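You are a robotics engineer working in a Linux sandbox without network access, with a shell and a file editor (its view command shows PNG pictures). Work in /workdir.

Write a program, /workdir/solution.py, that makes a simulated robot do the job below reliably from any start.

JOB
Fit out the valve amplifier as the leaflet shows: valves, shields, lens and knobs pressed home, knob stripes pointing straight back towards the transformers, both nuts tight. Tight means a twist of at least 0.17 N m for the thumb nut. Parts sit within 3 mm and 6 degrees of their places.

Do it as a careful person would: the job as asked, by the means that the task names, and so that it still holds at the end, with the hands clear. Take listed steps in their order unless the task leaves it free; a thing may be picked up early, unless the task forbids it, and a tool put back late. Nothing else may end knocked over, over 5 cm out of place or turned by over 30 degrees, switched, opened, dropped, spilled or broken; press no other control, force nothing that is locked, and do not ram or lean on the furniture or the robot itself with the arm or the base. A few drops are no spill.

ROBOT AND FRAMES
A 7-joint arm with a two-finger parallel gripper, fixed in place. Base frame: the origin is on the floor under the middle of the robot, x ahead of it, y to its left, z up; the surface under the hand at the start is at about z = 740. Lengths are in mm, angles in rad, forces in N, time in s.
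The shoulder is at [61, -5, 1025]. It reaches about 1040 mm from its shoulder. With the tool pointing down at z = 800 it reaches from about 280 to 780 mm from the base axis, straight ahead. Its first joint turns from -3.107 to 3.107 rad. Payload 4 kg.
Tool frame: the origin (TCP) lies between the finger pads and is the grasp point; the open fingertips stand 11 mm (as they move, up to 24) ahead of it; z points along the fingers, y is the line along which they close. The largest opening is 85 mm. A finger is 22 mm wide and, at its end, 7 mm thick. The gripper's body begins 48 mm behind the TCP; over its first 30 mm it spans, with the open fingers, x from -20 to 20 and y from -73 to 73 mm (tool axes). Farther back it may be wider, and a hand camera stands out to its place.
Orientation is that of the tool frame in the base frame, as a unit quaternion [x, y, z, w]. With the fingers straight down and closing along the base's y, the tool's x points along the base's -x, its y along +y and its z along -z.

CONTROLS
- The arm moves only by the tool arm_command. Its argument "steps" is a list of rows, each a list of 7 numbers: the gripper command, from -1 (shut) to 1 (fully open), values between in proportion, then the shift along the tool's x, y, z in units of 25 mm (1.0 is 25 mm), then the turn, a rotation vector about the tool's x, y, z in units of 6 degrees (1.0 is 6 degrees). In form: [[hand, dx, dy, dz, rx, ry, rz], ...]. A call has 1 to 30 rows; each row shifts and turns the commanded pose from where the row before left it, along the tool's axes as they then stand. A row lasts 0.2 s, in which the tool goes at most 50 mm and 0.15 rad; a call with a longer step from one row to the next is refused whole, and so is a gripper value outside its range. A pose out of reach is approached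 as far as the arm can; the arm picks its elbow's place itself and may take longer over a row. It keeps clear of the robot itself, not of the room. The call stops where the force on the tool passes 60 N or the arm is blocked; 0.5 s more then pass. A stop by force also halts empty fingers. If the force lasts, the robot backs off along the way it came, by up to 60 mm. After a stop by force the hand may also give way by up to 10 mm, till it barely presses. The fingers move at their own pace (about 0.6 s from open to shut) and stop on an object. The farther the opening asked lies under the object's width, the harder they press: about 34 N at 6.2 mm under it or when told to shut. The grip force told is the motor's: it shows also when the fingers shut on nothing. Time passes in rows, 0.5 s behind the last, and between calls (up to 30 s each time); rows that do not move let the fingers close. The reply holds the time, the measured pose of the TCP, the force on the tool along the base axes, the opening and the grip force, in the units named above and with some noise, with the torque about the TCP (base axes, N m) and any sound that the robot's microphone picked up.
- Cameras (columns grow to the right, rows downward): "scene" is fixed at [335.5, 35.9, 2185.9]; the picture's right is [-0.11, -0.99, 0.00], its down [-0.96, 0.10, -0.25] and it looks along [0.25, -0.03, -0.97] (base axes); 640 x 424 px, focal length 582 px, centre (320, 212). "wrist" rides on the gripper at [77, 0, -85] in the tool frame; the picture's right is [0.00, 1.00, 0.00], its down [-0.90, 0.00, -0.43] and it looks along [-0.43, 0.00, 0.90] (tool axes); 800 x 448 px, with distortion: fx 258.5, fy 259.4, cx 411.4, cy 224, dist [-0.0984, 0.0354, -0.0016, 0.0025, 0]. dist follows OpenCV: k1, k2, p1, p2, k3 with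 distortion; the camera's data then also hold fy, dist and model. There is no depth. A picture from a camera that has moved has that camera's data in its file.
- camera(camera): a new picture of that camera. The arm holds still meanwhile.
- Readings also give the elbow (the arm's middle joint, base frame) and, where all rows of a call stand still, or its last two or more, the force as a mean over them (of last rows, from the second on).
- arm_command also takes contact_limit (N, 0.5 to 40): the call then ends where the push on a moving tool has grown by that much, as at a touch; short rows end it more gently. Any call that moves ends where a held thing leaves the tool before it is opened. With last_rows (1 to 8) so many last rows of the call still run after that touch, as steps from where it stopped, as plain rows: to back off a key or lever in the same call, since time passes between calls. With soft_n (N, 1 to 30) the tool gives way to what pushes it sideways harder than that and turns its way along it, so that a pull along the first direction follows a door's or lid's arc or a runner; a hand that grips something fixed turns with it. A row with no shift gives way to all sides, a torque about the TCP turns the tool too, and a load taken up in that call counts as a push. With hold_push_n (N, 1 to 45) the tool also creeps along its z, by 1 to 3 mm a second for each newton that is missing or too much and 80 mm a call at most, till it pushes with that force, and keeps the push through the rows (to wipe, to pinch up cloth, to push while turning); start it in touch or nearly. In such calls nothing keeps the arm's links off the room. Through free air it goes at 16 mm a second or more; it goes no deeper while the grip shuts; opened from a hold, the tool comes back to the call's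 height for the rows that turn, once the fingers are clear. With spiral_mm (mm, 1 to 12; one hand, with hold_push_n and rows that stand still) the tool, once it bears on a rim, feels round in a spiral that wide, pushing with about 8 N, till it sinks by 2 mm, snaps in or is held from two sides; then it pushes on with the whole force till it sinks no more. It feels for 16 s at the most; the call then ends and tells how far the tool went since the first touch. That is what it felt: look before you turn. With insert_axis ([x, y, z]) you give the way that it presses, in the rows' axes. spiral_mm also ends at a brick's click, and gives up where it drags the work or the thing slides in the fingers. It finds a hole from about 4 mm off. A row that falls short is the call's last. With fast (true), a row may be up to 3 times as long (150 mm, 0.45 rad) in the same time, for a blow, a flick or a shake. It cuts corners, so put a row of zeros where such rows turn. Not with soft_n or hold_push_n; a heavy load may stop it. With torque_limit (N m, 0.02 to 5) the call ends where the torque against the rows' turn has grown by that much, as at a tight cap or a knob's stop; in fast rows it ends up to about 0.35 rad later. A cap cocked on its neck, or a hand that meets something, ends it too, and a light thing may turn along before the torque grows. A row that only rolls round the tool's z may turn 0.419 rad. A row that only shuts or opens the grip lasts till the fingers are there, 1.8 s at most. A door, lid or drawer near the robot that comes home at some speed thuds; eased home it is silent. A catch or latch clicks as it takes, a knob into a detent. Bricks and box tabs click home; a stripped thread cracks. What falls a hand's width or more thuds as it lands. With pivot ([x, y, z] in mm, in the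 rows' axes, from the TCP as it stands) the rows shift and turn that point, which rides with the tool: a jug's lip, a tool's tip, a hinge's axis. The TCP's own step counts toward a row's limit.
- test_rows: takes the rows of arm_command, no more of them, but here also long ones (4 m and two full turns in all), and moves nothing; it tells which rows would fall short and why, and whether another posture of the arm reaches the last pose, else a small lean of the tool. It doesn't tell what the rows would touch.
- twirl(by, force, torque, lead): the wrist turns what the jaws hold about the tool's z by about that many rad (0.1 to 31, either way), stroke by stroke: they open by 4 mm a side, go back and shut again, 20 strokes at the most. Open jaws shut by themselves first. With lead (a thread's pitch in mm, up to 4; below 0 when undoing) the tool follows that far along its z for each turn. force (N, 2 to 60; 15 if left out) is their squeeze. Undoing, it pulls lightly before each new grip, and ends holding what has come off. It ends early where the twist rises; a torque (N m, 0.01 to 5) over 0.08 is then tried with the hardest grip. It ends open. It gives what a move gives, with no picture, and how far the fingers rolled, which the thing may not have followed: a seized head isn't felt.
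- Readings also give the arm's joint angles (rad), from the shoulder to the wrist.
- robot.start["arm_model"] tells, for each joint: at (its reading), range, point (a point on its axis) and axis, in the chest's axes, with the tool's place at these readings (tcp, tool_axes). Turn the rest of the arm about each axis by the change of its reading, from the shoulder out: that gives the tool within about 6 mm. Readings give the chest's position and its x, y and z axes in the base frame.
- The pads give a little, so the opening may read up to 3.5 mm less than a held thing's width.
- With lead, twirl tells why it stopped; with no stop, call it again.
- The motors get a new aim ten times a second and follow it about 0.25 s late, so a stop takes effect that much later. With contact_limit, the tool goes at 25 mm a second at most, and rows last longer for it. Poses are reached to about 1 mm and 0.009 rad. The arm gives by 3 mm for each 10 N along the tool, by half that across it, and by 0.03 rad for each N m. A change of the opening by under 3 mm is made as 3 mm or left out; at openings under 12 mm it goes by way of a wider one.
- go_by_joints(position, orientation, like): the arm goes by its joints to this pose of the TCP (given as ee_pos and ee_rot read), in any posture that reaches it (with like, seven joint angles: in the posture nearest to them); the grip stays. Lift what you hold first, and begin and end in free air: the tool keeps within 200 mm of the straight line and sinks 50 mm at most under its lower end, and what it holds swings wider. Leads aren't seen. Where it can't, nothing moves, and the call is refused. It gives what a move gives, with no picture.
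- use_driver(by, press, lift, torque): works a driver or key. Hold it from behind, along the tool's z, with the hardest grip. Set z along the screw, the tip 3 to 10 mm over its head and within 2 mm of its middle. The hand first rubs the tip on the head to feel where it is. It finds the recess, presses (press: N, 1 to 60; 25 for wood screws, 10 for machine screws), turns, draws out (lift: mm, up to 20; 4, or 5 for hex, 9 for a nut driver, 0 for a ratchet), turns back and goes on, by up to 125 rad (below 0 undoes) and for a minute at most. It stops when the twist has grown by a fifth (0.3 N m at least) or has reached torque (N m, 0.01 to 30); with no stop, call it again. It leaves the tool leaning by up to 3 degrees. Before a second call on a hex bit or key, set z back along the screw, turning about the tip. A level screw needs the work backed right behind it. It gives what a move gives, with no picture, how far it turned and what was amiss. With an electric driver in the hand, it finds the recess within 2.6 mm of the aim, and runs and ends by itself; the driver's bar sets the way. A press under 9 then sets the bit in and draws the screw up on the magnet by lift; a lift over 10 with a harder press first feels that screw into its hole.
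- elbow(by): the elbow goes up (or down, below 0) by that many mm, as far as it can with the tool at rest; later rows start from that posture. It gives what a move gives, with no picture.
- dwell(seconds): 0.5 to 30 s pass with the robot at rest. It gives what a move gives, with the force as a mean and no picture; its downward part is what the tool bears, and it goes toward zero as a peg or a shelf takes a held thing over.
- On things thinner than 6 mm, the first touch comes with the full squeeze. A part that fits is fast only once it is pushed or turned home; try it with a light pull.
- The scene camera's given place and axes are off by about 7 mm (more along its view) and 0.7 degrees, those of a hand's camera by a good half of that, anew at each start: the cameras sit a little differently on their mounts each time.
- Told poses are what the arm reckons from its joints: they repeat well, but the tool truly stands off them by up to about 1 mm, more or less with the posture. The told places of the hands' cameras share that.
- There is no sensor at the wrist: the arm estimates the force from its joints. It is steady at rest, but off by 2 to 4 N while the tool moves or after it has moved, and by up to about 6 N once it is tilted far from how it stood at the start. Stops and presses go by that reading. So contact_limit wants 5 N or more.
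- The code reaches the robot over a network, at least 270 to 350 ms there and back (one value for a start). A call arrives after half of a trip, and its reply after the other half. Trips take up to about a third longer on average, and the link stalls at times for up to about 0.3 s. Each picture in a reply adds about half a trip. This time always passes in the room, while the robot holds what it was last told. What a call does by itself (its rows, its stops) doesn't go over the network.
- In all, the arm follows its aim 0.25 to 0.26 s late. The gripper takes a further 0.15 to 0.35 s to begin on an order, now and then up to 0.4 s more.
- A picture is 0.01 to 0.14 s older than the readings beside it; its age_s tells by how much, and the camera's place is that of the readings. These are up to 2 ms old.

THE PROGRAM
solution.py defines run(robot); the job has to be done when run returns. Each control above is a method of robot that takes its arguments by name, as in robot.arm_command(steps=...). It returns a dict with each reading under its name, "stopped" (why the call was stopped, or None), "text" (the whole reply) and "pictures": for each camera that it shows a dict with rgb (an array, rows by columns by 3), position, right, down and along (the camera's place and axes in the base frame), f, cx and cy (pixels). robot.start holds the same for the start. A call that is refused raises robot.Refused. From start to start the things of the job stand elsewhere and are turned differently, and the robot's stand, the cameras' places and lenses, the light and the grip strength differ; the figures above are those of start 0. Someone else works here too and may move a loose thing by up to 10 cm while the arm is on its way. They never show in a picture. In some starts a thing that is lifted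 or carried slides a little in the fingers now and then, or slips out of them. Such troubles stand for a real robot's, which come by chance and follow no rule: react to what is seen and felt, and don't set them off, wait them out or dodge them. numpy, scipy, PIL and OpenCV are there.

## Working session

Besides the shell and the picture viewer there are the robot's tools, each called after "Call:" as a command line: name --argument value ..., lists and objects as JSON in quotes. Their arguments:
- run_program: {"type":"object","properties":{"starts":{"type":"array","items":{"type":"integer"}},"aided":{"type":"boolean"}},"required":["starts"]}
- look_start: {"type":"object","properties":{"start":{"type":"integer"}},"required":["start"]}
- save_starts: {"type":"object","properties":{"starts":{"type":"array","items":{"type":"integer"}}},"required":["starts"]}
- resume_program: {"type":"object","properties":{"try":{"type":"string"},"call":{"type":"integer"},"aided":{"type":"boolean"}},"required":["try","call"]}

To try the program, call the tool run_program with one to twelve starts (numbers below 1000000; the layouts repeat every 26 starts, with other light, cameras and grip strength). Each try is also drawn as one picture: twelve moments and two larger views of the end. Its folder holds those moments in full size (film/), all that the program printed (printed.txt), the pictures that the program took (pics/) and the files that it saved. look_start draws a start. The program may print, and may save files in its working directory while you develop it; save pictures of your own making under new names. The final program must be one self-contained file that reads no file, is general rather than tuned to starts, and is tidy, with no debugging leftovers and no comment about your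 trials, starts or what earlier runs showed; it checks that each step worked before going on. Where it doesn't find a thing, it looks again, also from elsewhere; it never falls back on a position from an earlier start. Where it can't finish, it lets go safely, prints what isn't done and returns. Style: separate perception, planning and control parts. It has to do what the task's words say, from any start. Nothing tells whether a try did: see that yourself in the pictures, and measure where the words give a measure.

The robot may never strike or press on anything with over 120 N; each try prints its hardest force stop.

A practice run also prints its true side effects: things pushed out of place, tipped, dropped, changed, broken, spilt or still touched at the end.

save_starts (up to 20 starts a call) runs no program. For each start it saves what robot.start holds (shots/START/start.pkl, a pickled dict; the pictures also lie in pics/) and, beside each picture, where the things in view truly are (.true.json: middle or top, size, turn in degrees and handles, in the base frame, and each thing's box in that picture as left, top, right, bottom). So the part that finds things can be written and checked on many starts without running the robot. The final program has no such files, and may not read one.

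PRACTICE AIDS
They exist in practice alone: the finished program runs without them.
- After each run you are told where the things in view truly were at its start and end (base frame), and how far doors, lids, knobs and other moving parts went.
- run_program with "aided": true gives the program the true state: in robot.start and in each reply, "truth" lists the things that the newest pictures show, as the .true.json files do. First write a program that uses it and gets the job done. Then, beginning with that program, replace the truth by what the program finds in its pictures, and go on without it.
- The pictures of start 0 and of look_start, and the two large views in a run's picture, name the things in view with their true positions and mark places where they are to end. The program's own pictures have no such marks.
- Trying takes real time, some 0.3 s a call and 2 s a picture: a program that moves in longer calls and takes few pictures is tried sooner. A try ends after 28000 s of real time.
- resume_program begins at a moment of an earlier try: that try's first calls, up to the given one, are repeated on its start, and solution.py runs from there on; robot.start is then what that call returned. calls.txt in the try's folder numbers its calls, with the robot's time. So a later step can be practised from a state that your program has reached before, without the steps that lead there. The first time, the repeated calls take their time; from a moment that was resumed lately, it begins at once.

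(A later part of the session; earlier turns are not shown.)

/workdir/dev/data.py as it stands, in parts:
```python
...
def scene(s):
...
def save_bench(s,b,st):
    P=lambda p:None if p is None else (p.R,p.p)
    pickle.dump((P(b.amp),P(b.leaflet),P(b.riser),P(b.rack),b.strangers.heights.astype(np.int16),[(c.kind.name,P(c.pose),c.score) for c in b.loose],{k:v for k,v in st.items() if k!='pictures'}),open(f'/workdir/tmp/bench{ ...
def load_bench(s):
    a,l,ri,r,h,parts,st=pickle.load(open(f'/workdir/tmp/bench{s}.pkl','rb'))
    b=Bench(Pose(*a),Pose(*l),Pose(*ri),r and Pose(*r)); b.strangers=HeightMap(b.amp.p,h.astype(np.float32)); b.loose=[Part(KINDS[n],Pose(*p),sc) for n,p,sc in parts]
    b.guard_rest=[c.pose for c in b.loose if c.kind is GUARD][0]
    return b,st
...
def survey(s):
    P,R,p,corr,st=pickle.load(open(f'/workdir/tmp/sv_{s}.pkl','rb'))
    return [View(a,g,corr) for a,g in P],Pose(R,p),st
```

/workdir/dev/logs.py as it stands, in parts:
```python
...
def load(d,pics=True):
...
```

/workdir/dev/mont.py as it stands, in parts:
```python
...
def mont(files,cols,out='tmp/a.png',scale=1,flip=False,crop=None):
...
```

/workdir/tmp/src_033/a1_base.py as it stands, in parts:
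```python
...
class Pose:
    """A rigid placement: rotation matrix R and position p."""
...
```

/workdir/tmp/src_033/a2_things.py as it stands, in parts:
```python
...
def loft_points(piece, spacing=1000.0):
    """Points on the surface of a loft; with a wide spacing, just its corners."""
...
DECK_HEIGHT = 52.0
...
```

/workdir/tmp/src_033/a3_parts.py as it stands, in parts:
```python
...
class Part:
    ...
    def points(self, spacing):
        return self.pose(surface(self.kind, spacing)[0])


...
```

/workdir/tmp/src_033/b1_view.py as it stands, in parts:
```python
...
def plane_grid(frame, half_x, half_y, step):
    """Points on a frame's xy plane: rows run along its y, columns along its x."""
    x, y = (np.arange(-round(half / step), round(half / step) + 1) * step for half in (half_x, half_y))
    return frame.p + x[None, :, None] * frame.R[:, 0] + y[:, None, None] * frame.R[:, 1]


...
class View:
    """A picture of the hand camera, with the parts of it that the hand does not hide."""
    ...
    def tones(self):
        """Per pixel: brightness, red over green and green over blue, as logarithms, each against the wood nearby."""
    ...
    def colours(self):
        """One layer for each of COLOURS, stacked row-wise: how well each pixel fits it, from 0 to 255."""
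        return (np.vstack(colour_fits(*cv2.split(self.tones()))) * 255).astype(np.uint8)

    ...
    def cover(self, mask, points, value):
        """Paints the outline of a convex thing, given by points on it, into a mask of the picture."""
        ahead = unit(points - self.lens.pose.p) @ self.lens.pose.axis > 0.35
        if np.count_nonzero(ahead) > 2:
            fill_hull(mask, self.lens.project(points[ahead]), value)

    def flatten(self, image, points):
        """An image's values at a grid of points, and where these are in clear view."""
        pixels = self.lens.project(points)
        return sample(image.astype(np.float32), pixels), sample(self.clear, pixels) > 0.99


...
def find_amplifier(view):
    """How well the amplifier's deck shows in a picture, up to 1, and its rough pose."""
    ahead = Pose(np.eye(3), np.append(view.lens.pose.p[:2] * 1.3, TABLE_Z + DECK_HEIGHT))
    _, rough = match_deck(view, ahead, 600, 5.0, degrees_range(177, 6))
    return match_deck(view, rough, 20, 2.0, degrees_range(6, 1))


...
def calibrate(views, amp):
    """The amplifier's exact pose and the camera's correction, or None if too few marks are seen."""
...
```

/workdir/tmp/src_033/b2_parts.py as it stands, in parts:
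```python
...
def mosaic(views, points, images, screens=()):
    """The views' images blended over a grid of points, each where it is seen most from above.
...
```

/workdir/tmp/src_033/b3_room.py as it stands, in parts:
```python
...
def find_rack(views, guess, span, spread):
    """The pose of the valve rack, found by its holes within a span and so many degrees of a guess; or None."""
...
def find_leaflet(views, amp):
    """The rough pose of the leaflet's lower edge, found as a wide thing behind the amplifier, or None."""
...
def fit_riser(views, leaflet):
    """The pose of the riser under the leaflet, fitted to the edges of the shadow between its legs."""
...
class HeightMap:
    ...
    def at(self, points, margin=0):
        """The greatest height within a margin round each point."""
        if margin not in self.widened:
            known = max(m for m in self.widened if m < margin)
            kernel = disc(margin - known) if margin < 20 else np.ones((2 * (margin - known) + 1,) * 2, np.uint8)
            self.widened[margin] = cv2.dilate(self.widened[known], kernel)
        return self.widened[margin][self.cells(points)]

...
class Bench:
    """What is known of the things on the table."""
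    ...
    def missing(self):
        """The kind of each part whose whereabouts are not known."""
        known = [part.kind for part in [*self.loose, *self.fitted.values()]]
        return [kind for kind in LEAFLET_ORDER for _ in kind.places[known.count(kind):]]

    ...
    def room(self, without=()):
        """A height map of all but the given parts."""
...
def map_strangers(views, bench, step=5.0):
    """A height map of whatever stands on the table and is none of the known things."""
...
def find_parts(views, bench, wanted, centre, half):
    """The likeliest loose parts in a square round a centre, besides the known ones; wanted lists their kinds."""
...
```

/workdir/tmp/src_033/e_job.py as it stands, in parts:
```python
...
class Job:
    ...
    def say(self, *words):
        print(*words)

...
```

View /workdir/tmp/a.png

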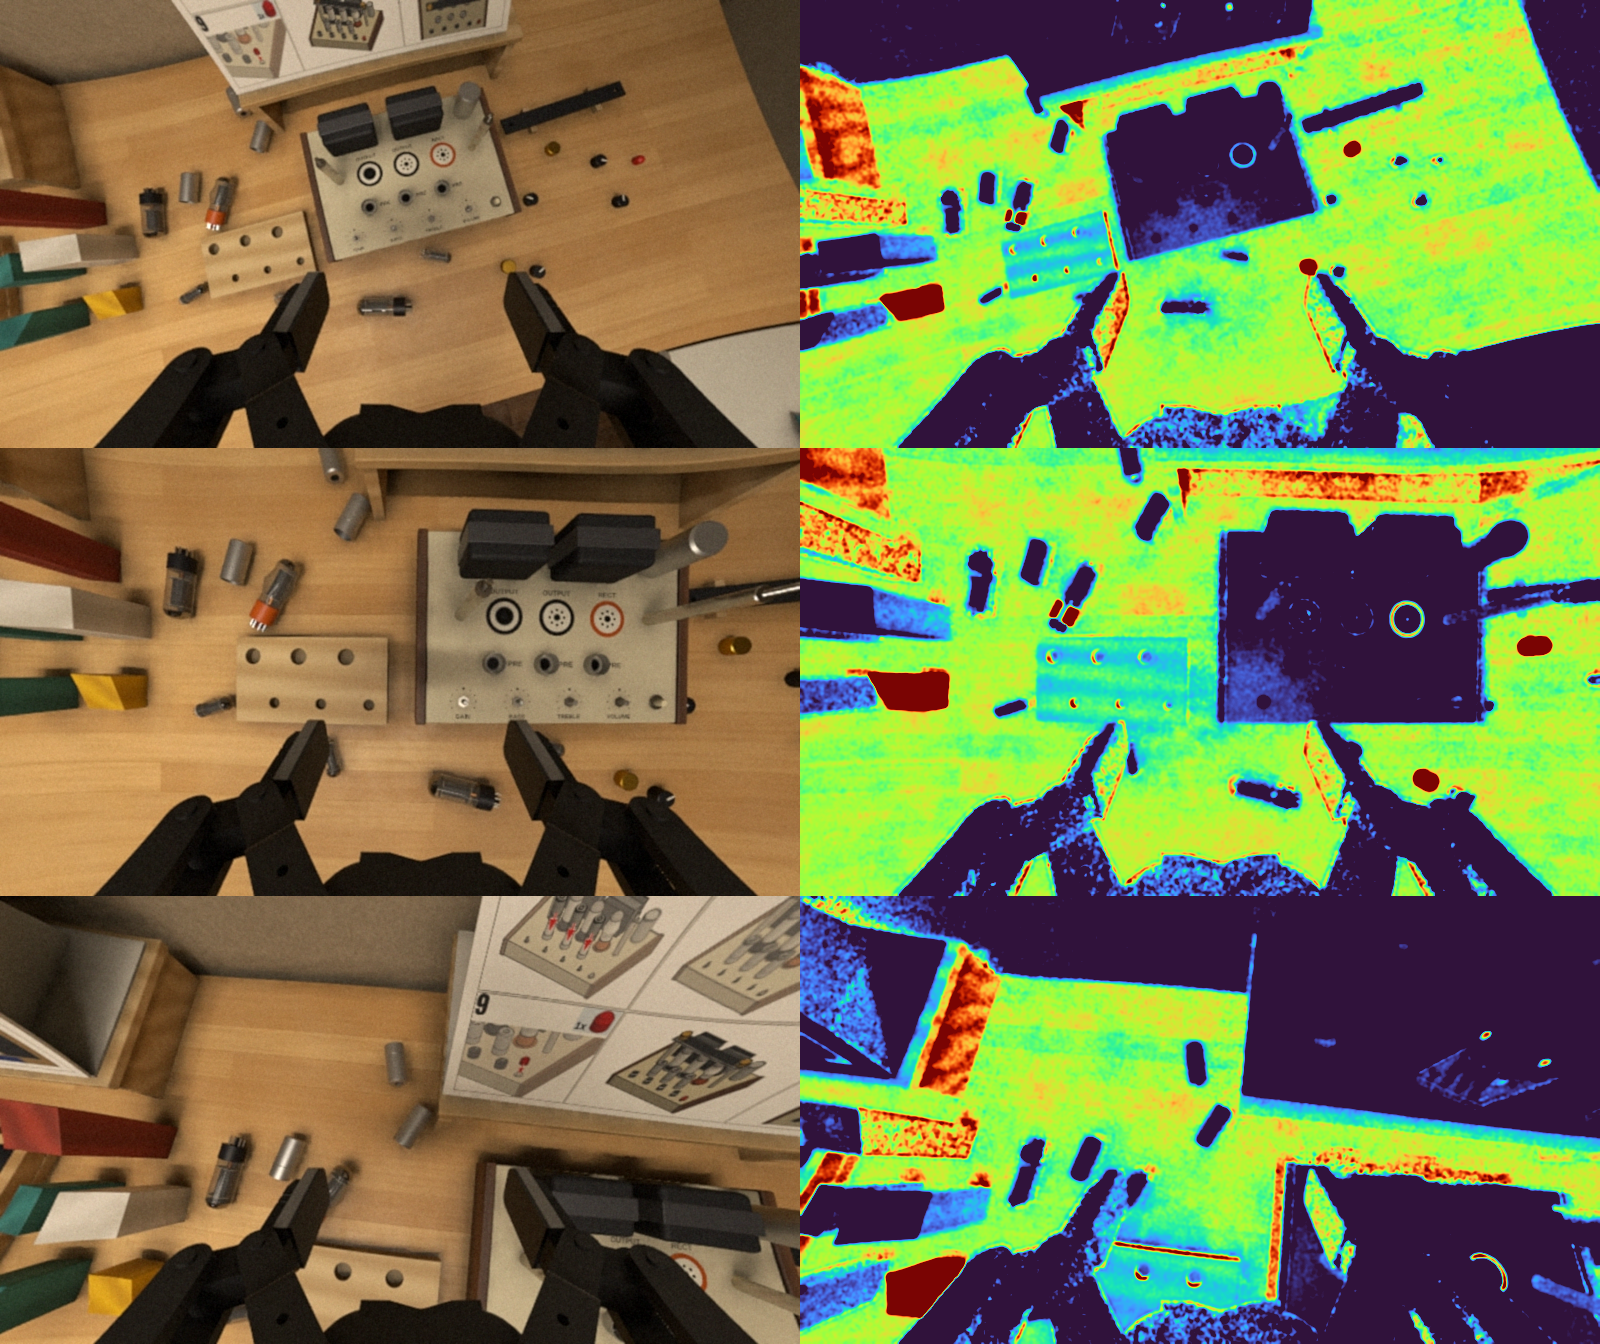

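```bash
cd /workdir; cat tmp/u2.py; python - <<'EOF'
import json,glob,collections
names={'output valve','rectifier valve','small valve','valve shield','valve guard','thumb nut','amplifier knob','lamp lens','valve amplifier'}
for s in range(26):
    seen={}
    for f in glob.glob(f'shots/{s}/pics/*.true.json')+glob.glob(f'shots/{s}/*.true.json'):
        T=json.load(open(f)); T=T if isinstance(T,list) else T.get('things',T)
        for t in T:
            if t['name'] not in names: seen[t['name'],tuple(t.get('centre',[]))]=t.get('size')
    if seen: print(s,seen)
EOF
```

```text
import sys,time; sys.path.insert(0,'.')
from dev.data import *
out={}
for s in map(int,sys.argv[1:]):
    V,amp,parts,T,st=scene(s); t0=time.time()
    lf=find_leaflet(V,amp); b=Bench(amp,lf,fit_riser(V,lf),find_rack(V,amp,560,178))
    b.loose=find_parts(V,b,[k for k in LEAFLET_ORDER for _ in k.places],amp.p,640)
    b.strangers=map_strangers(V,b)
    line=f'{s} n={len(b.loose)} {time.time()-t0:.0f}s:'
    for c in b.loose:
        m=[(np.linalg.norm(np.array(t['centre'])-c.pose.p),t) for kk,p,t in parts if kk is c.kind]
        d,t=min(m,key=lambda x:x[0]) if m else (99,None)
        odd=c.kind.lying and abs(c.pose.p[2]-740-c.kind.lying[0])>.01
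        if (d>2.5 and not(c.kind is NUT and d>20)) or c.score<.6 or odd: line+=f' {c.kind.name[:5]} {c.score:.2f} d{d:.1f}'+(f' tilt{math.degrees(angle_between(c.pose.axis,Z)):.0f}/{t["tilt"]}' if odd else '')+';'
    print(line)
    save_bench(s,b,st)
```

```bash
cd /workdir && ls tmp/sv_*; ls runs | tail -40 | tr '\n' ' '; nproc; free -g; cat dev/mont.py
```

```text
tmp/sv_0.pkl
tmp/sv_1.pkl
tmp/sv_10.pkl
tmp/sv_11.pkl
tmp/sv_12.pkl
tmp/sv_13.pkl
tmp/sv_2.pkl
tmp/sv_23.pkl
tmp/sv_3.pkl
tmp/sv_4.pkl
tmp/sv_5.pkl
tmp/sv_6.pkl
tmp/sv_7.pkl
tmp/sv_8.pkl
tmp/sv_9.pkl
028_start10 028_start13 028_start17 028_start2 028_start23 028_start5 028_start7 028_start8 029_start13 030_start0 030_start1 030_start10 030_start2 030_start23 030_start5 030_start7 030_start8 031_start11 031_start12 031_start14 031_start3 031_start4 031_start6 031_start9 032_start1 032_start11 032_start12 032_start13 032_start3 032_start4 032_start6 032_start9 033_start14 033_start15 033_start16 033_start17 033_start18 033_start19 033_start21 033_start3 2
               total        used        free      shared  buff/cache   available
Mem:               3           0           3           0           0           3
Swap:              0           0           0
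import sys, cv2, numpy as np
def mont(files,cols,out='tmp/a.png',scale=1,flip=False,crop=None):
    ims=[]
    for f in files:
        im=cv2.imread(f) if isinstance(f,str) else f
        if flip: im=im[::-1,::-1]
        if crop: im=im[crop[1]:crop[3],crop[0]:crop[2]]
        im=cv2.resize(np.ascontiguousarray(im),None,fx=scale,fy=scale,interpolation=cv2.INTER_CUBIC if scale>1 else cv2.INTER_AREA)
        if isinstance(f,str): cv2.putText(im,f.split('/')[-1][:-4],(3,14),0,.5,(0,255,255),1)
        ims.append(im)
    h=max(i.shape[0] for i in ims); w=max(i.shape[1] for i in ims)
    ims=[cv2.copyMakeBorder(i,0,h-i.shape[0],0,w-i.shape[1],0) for i in ims]
    while len(ims)%cols: ims.append(ims[0]*0)
    cv2.imwrite(out,np.vstack([np.hstack(ims[i:i+cols]) for i in range(0,len(ims),cols)]))
```

```bash
cd /workdir && cat > tmp/s4.py <<'EOF'
import sys; sys.path.insert(0,'.')
from dev.data import *
for s in (14,15,16,17,18,19,21):
    d=f'runs/033_start{s}'; L=load(d); gap=85; P=[]
    first=int(open(d+'/say.txt').readline().split()[0])
    for n,name,a,r in L:
        if isinstance(r,dict):
            gap=r.get('finger_gap',gap)
            if 0<n<=first and r.get('pictures'): P.append((r['pictures']['wrist'],gap))
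    V=[View(p,g,np.zeros(6)) for p,g in P]; amp,corr=calibrate(V,find_amplifier(V[0])[1])
    pickle.dump((P,amp.R,amp.p,corr,{k:v for k,v in L[0][3].items() if k!='pictures'}),open(f'tmp/sv_{s}.pkl','wb'))
for s in (20,22,24,25):
    V,amp,parts,T,st=scene(s); R,p,corr=pickle.load(open(f'tmp/cal{s}.pkl','rb'))
    pickle.dump(([(v.picture,v.opening) for v in V],R,p,corr,{k:v for k,v in st.items() if k!='pictures'}),open(f'tmp/sv_{s}.pkl','wb'))
EOF
python tmp/s4.py; cat > tmp/s5.py <<'EOF'
import sys; sys.path.insert(0,'.')
from dev.data import *
ims=[]
for s in map(int,sys.argv[1:]):
    V,amp,st=survey(s)
    g=plane_grid(Pose(np.eye(3),[620,0,750]),380,900,3.0)
    lay=mosaic(V,g.astype(np.float32),lambda v:list(v.rgb.transpose(2,0,1)))
    im=np.ascontiguousarray(lay[::-1].transpose(2,1,0)[::-1,::-1].astype(np.uint8)); cv2.putText(im,str(s),(3,24),0,.9,(0,255,255),2); ims.append(im)
mont(ims,3)
EOF
python tmp/s5.py $(seq 0 25)
```

```text
(no output)
```

View /workdir/tmp/a.png

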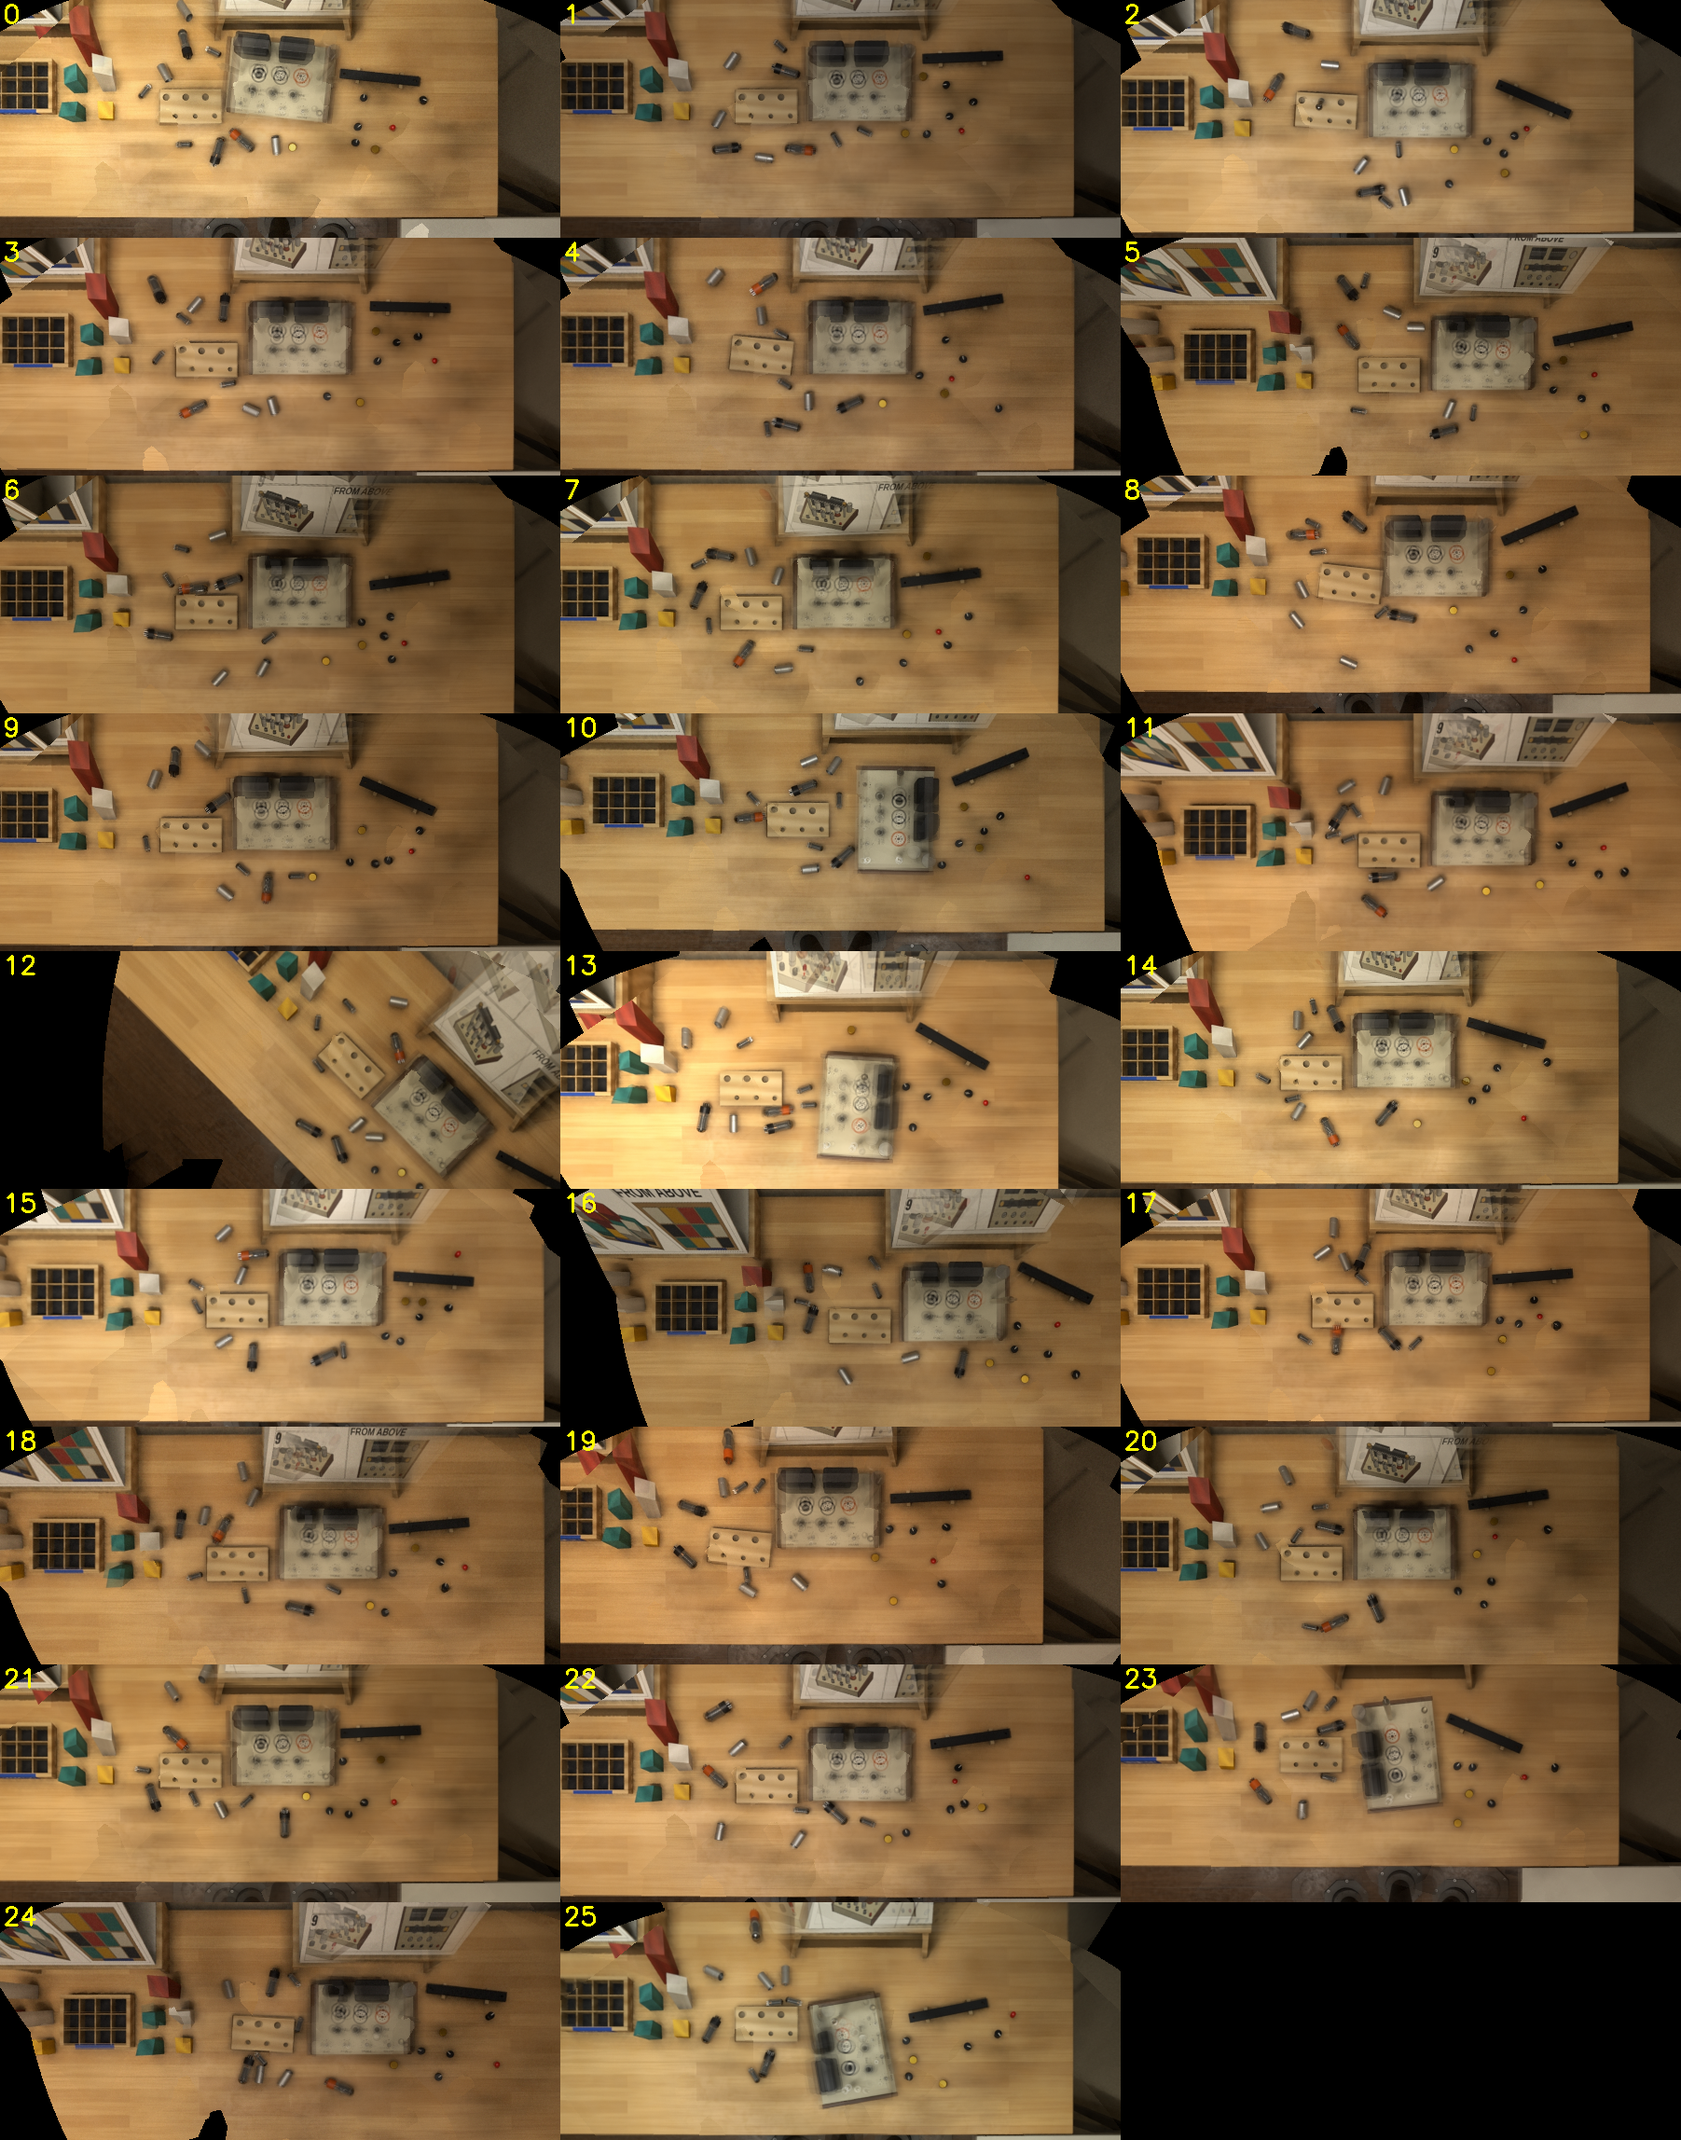

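```bash
cd /workdir && cat > tmp/s6.py <<'EOF'
import sys; sys.path.insert(0,'.')
from dev.data import *
# cache benches from the survey data
for s in map(int,sys.argv[1:]):
    V,amp,st=survey(s)
    lf=find_leaflet(V,amp); b=Bench(amp,lf,fit_riser(V,lf),find_rack(V,amp,560,178))
    b.loose=find_parts(V,b,b.missing(),amp.p,640)
    b.strangers=map_strangers(V,b)
    print(s,len(b.loose),[(c.kind.name,round(c.score,2)) for c in b.loose if c.score<.62],flush=True)
    save_bench(s,b,st)
EOF
(python tmp/s6.py $(seq 0 2 25) > tmp/o1.txt & python tmp/s6.py $(seq 1 2 25) > tmp/o2.txt; wait); cat tmp/o1.txt tmp/o2.txt
cat > tmp/s7.py <<'EOF'
import sys; sys.path.insert(0,'.')
from dev.data import *
ims=[]
for s in range(26):
    b,st=load_bench(s); room=b.room()
    g=plane_grid(Pose(b.riser.R,b.riser([-130,-170,0])),680,380,2.4)
    im=np.ascontiguousarray(cv2.applyColorMap(((room.at(g)-740)*1.4).clip(0,255).astype(np.uint8),cv2.COLORMAP_TURBO)[::-1]); cv2.putText(im,str(s),(3,300),0,.9,(0,255,255),2); ims.append(im)
mont(ims,4,scale=.85)
EOF
python tmp/s7.py
```

```text
0 17 []
2 17 []
4 17 []
6 17 []
8 17 []
10 17 []
12 17 []
14 17 []
16 17 []
18 17 []
20 17 []
22 17 []
24 17 [('small valve', np.float64(0.58)), ('valve shield', np.float64(0.56))]
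1 17 []
3 17 []
5 17 []
7 17 []
9 17 []
11 17 []
13 17 []
15 17 [('lamp lens', np.float64(0.6))]
17 17 []
19 17 []
21 17 []
23 17 []
25 17 []
```

View /workdir/tmp/a.png

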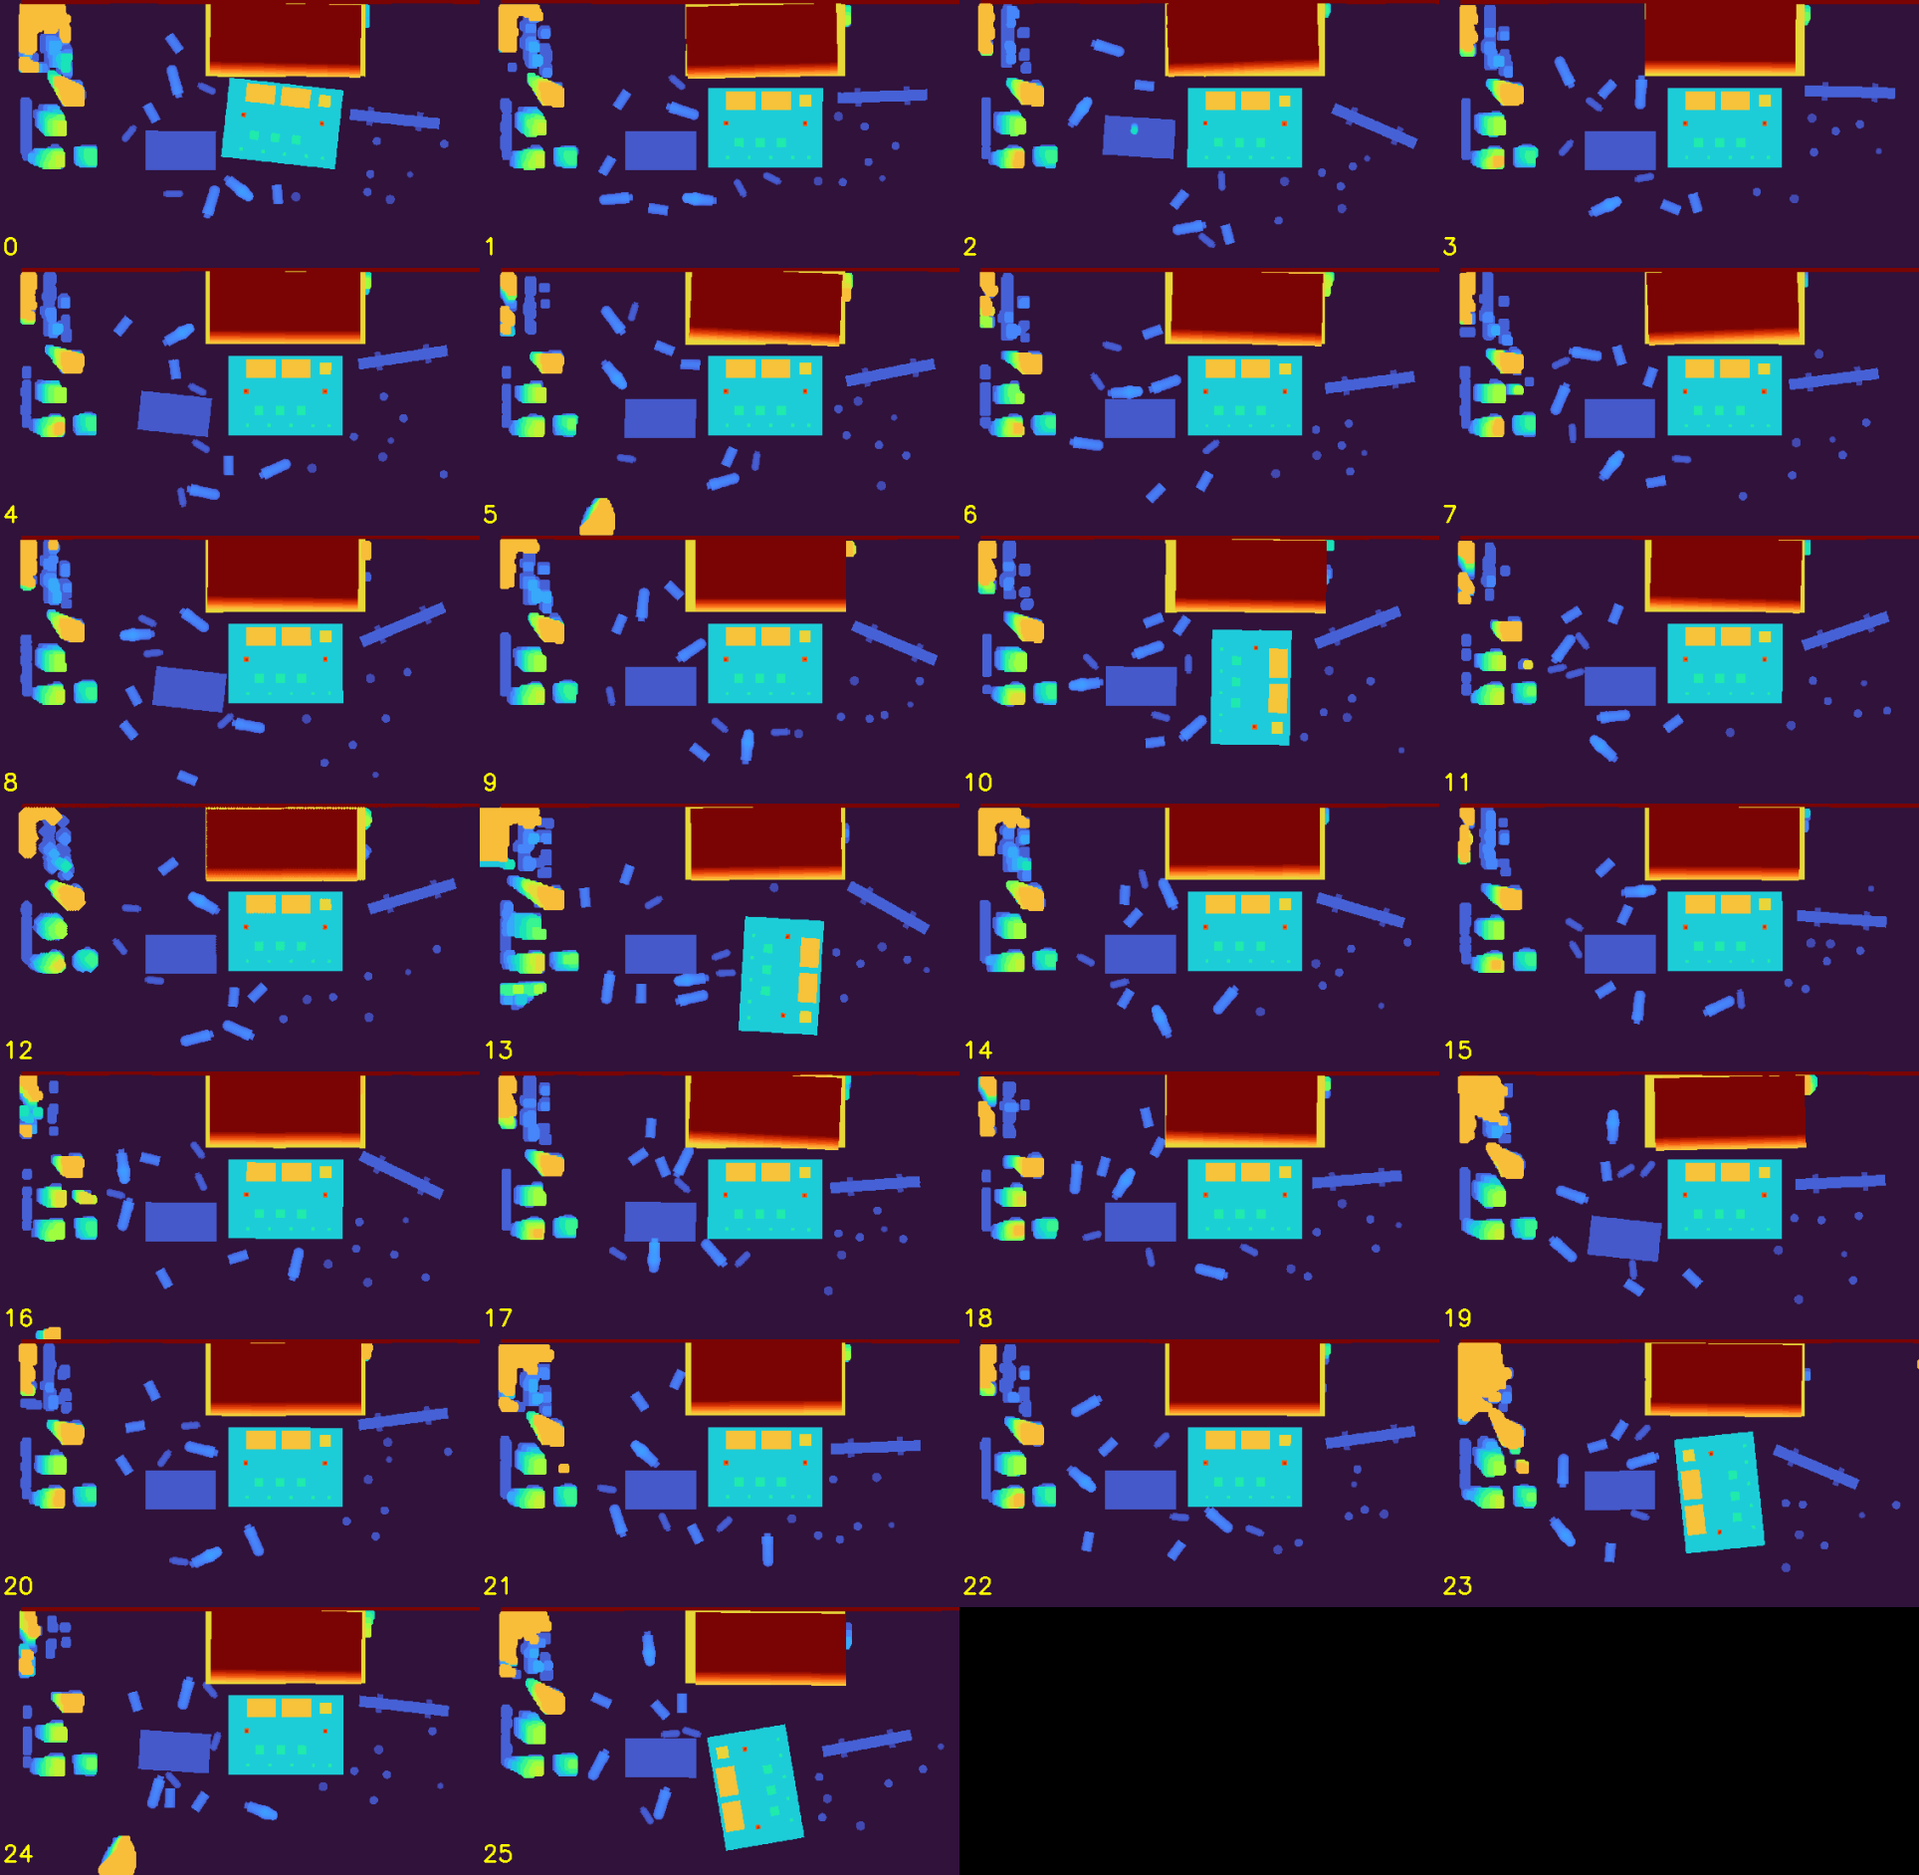

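```bash
cd /workdir && cat > tmp/s8.py <<'EOF'
import sys; sys.path.insert(0,'.')
from dev.data import *
def carve(views, amp, points):
    empty = np.zeros(points.shape[:2], bool)
    for view in views:
        if not hasattr(view,'bare'):
            chassis = amp(loft_points([(z, -164, 164, -114, 114) for z in (0, -DECK_HEIGHT)], 20))
            light,red,yel=cv2.split(cv2.blur(view.tones(),(3,3)))
            view.bare = cv2.erode(((view.colours[:len(view.rgb)] > 128)&(yel>-0.11-0.1*light)).astype(np.uint8), np.ones((3, 3)))
            view.cover(view.bare, chassis, 1)
        values, clear = view.flatten(view.bare, points)
        empty |= clear & (values > 0)
    return ~empty
lib.carve=carve
ims=[]
for s in range(26):
    b,st=load_bench(s); V,_,_=survey(s); b.strangers=map_strangers(V,b); room=b.room()
    g=plane_grid(Pose(b.riser.R,b.riser([-130,-170,0])),680,380,2.4)
    im=np.ascontiguousarray(cv2.applyColorMap(((room.at(g)-740)*1.4).clip(0,255).astype(np.uint8),cv2.COLORMAP_TURBO)[::-1]); cv2.putText(im,str(s),(3,300),0,.9,(0,255,255),2); ims.append(im)
mont(ims,4,scale=.85)
EOF
python tmp/s8.py
```

```text
(no output)
```

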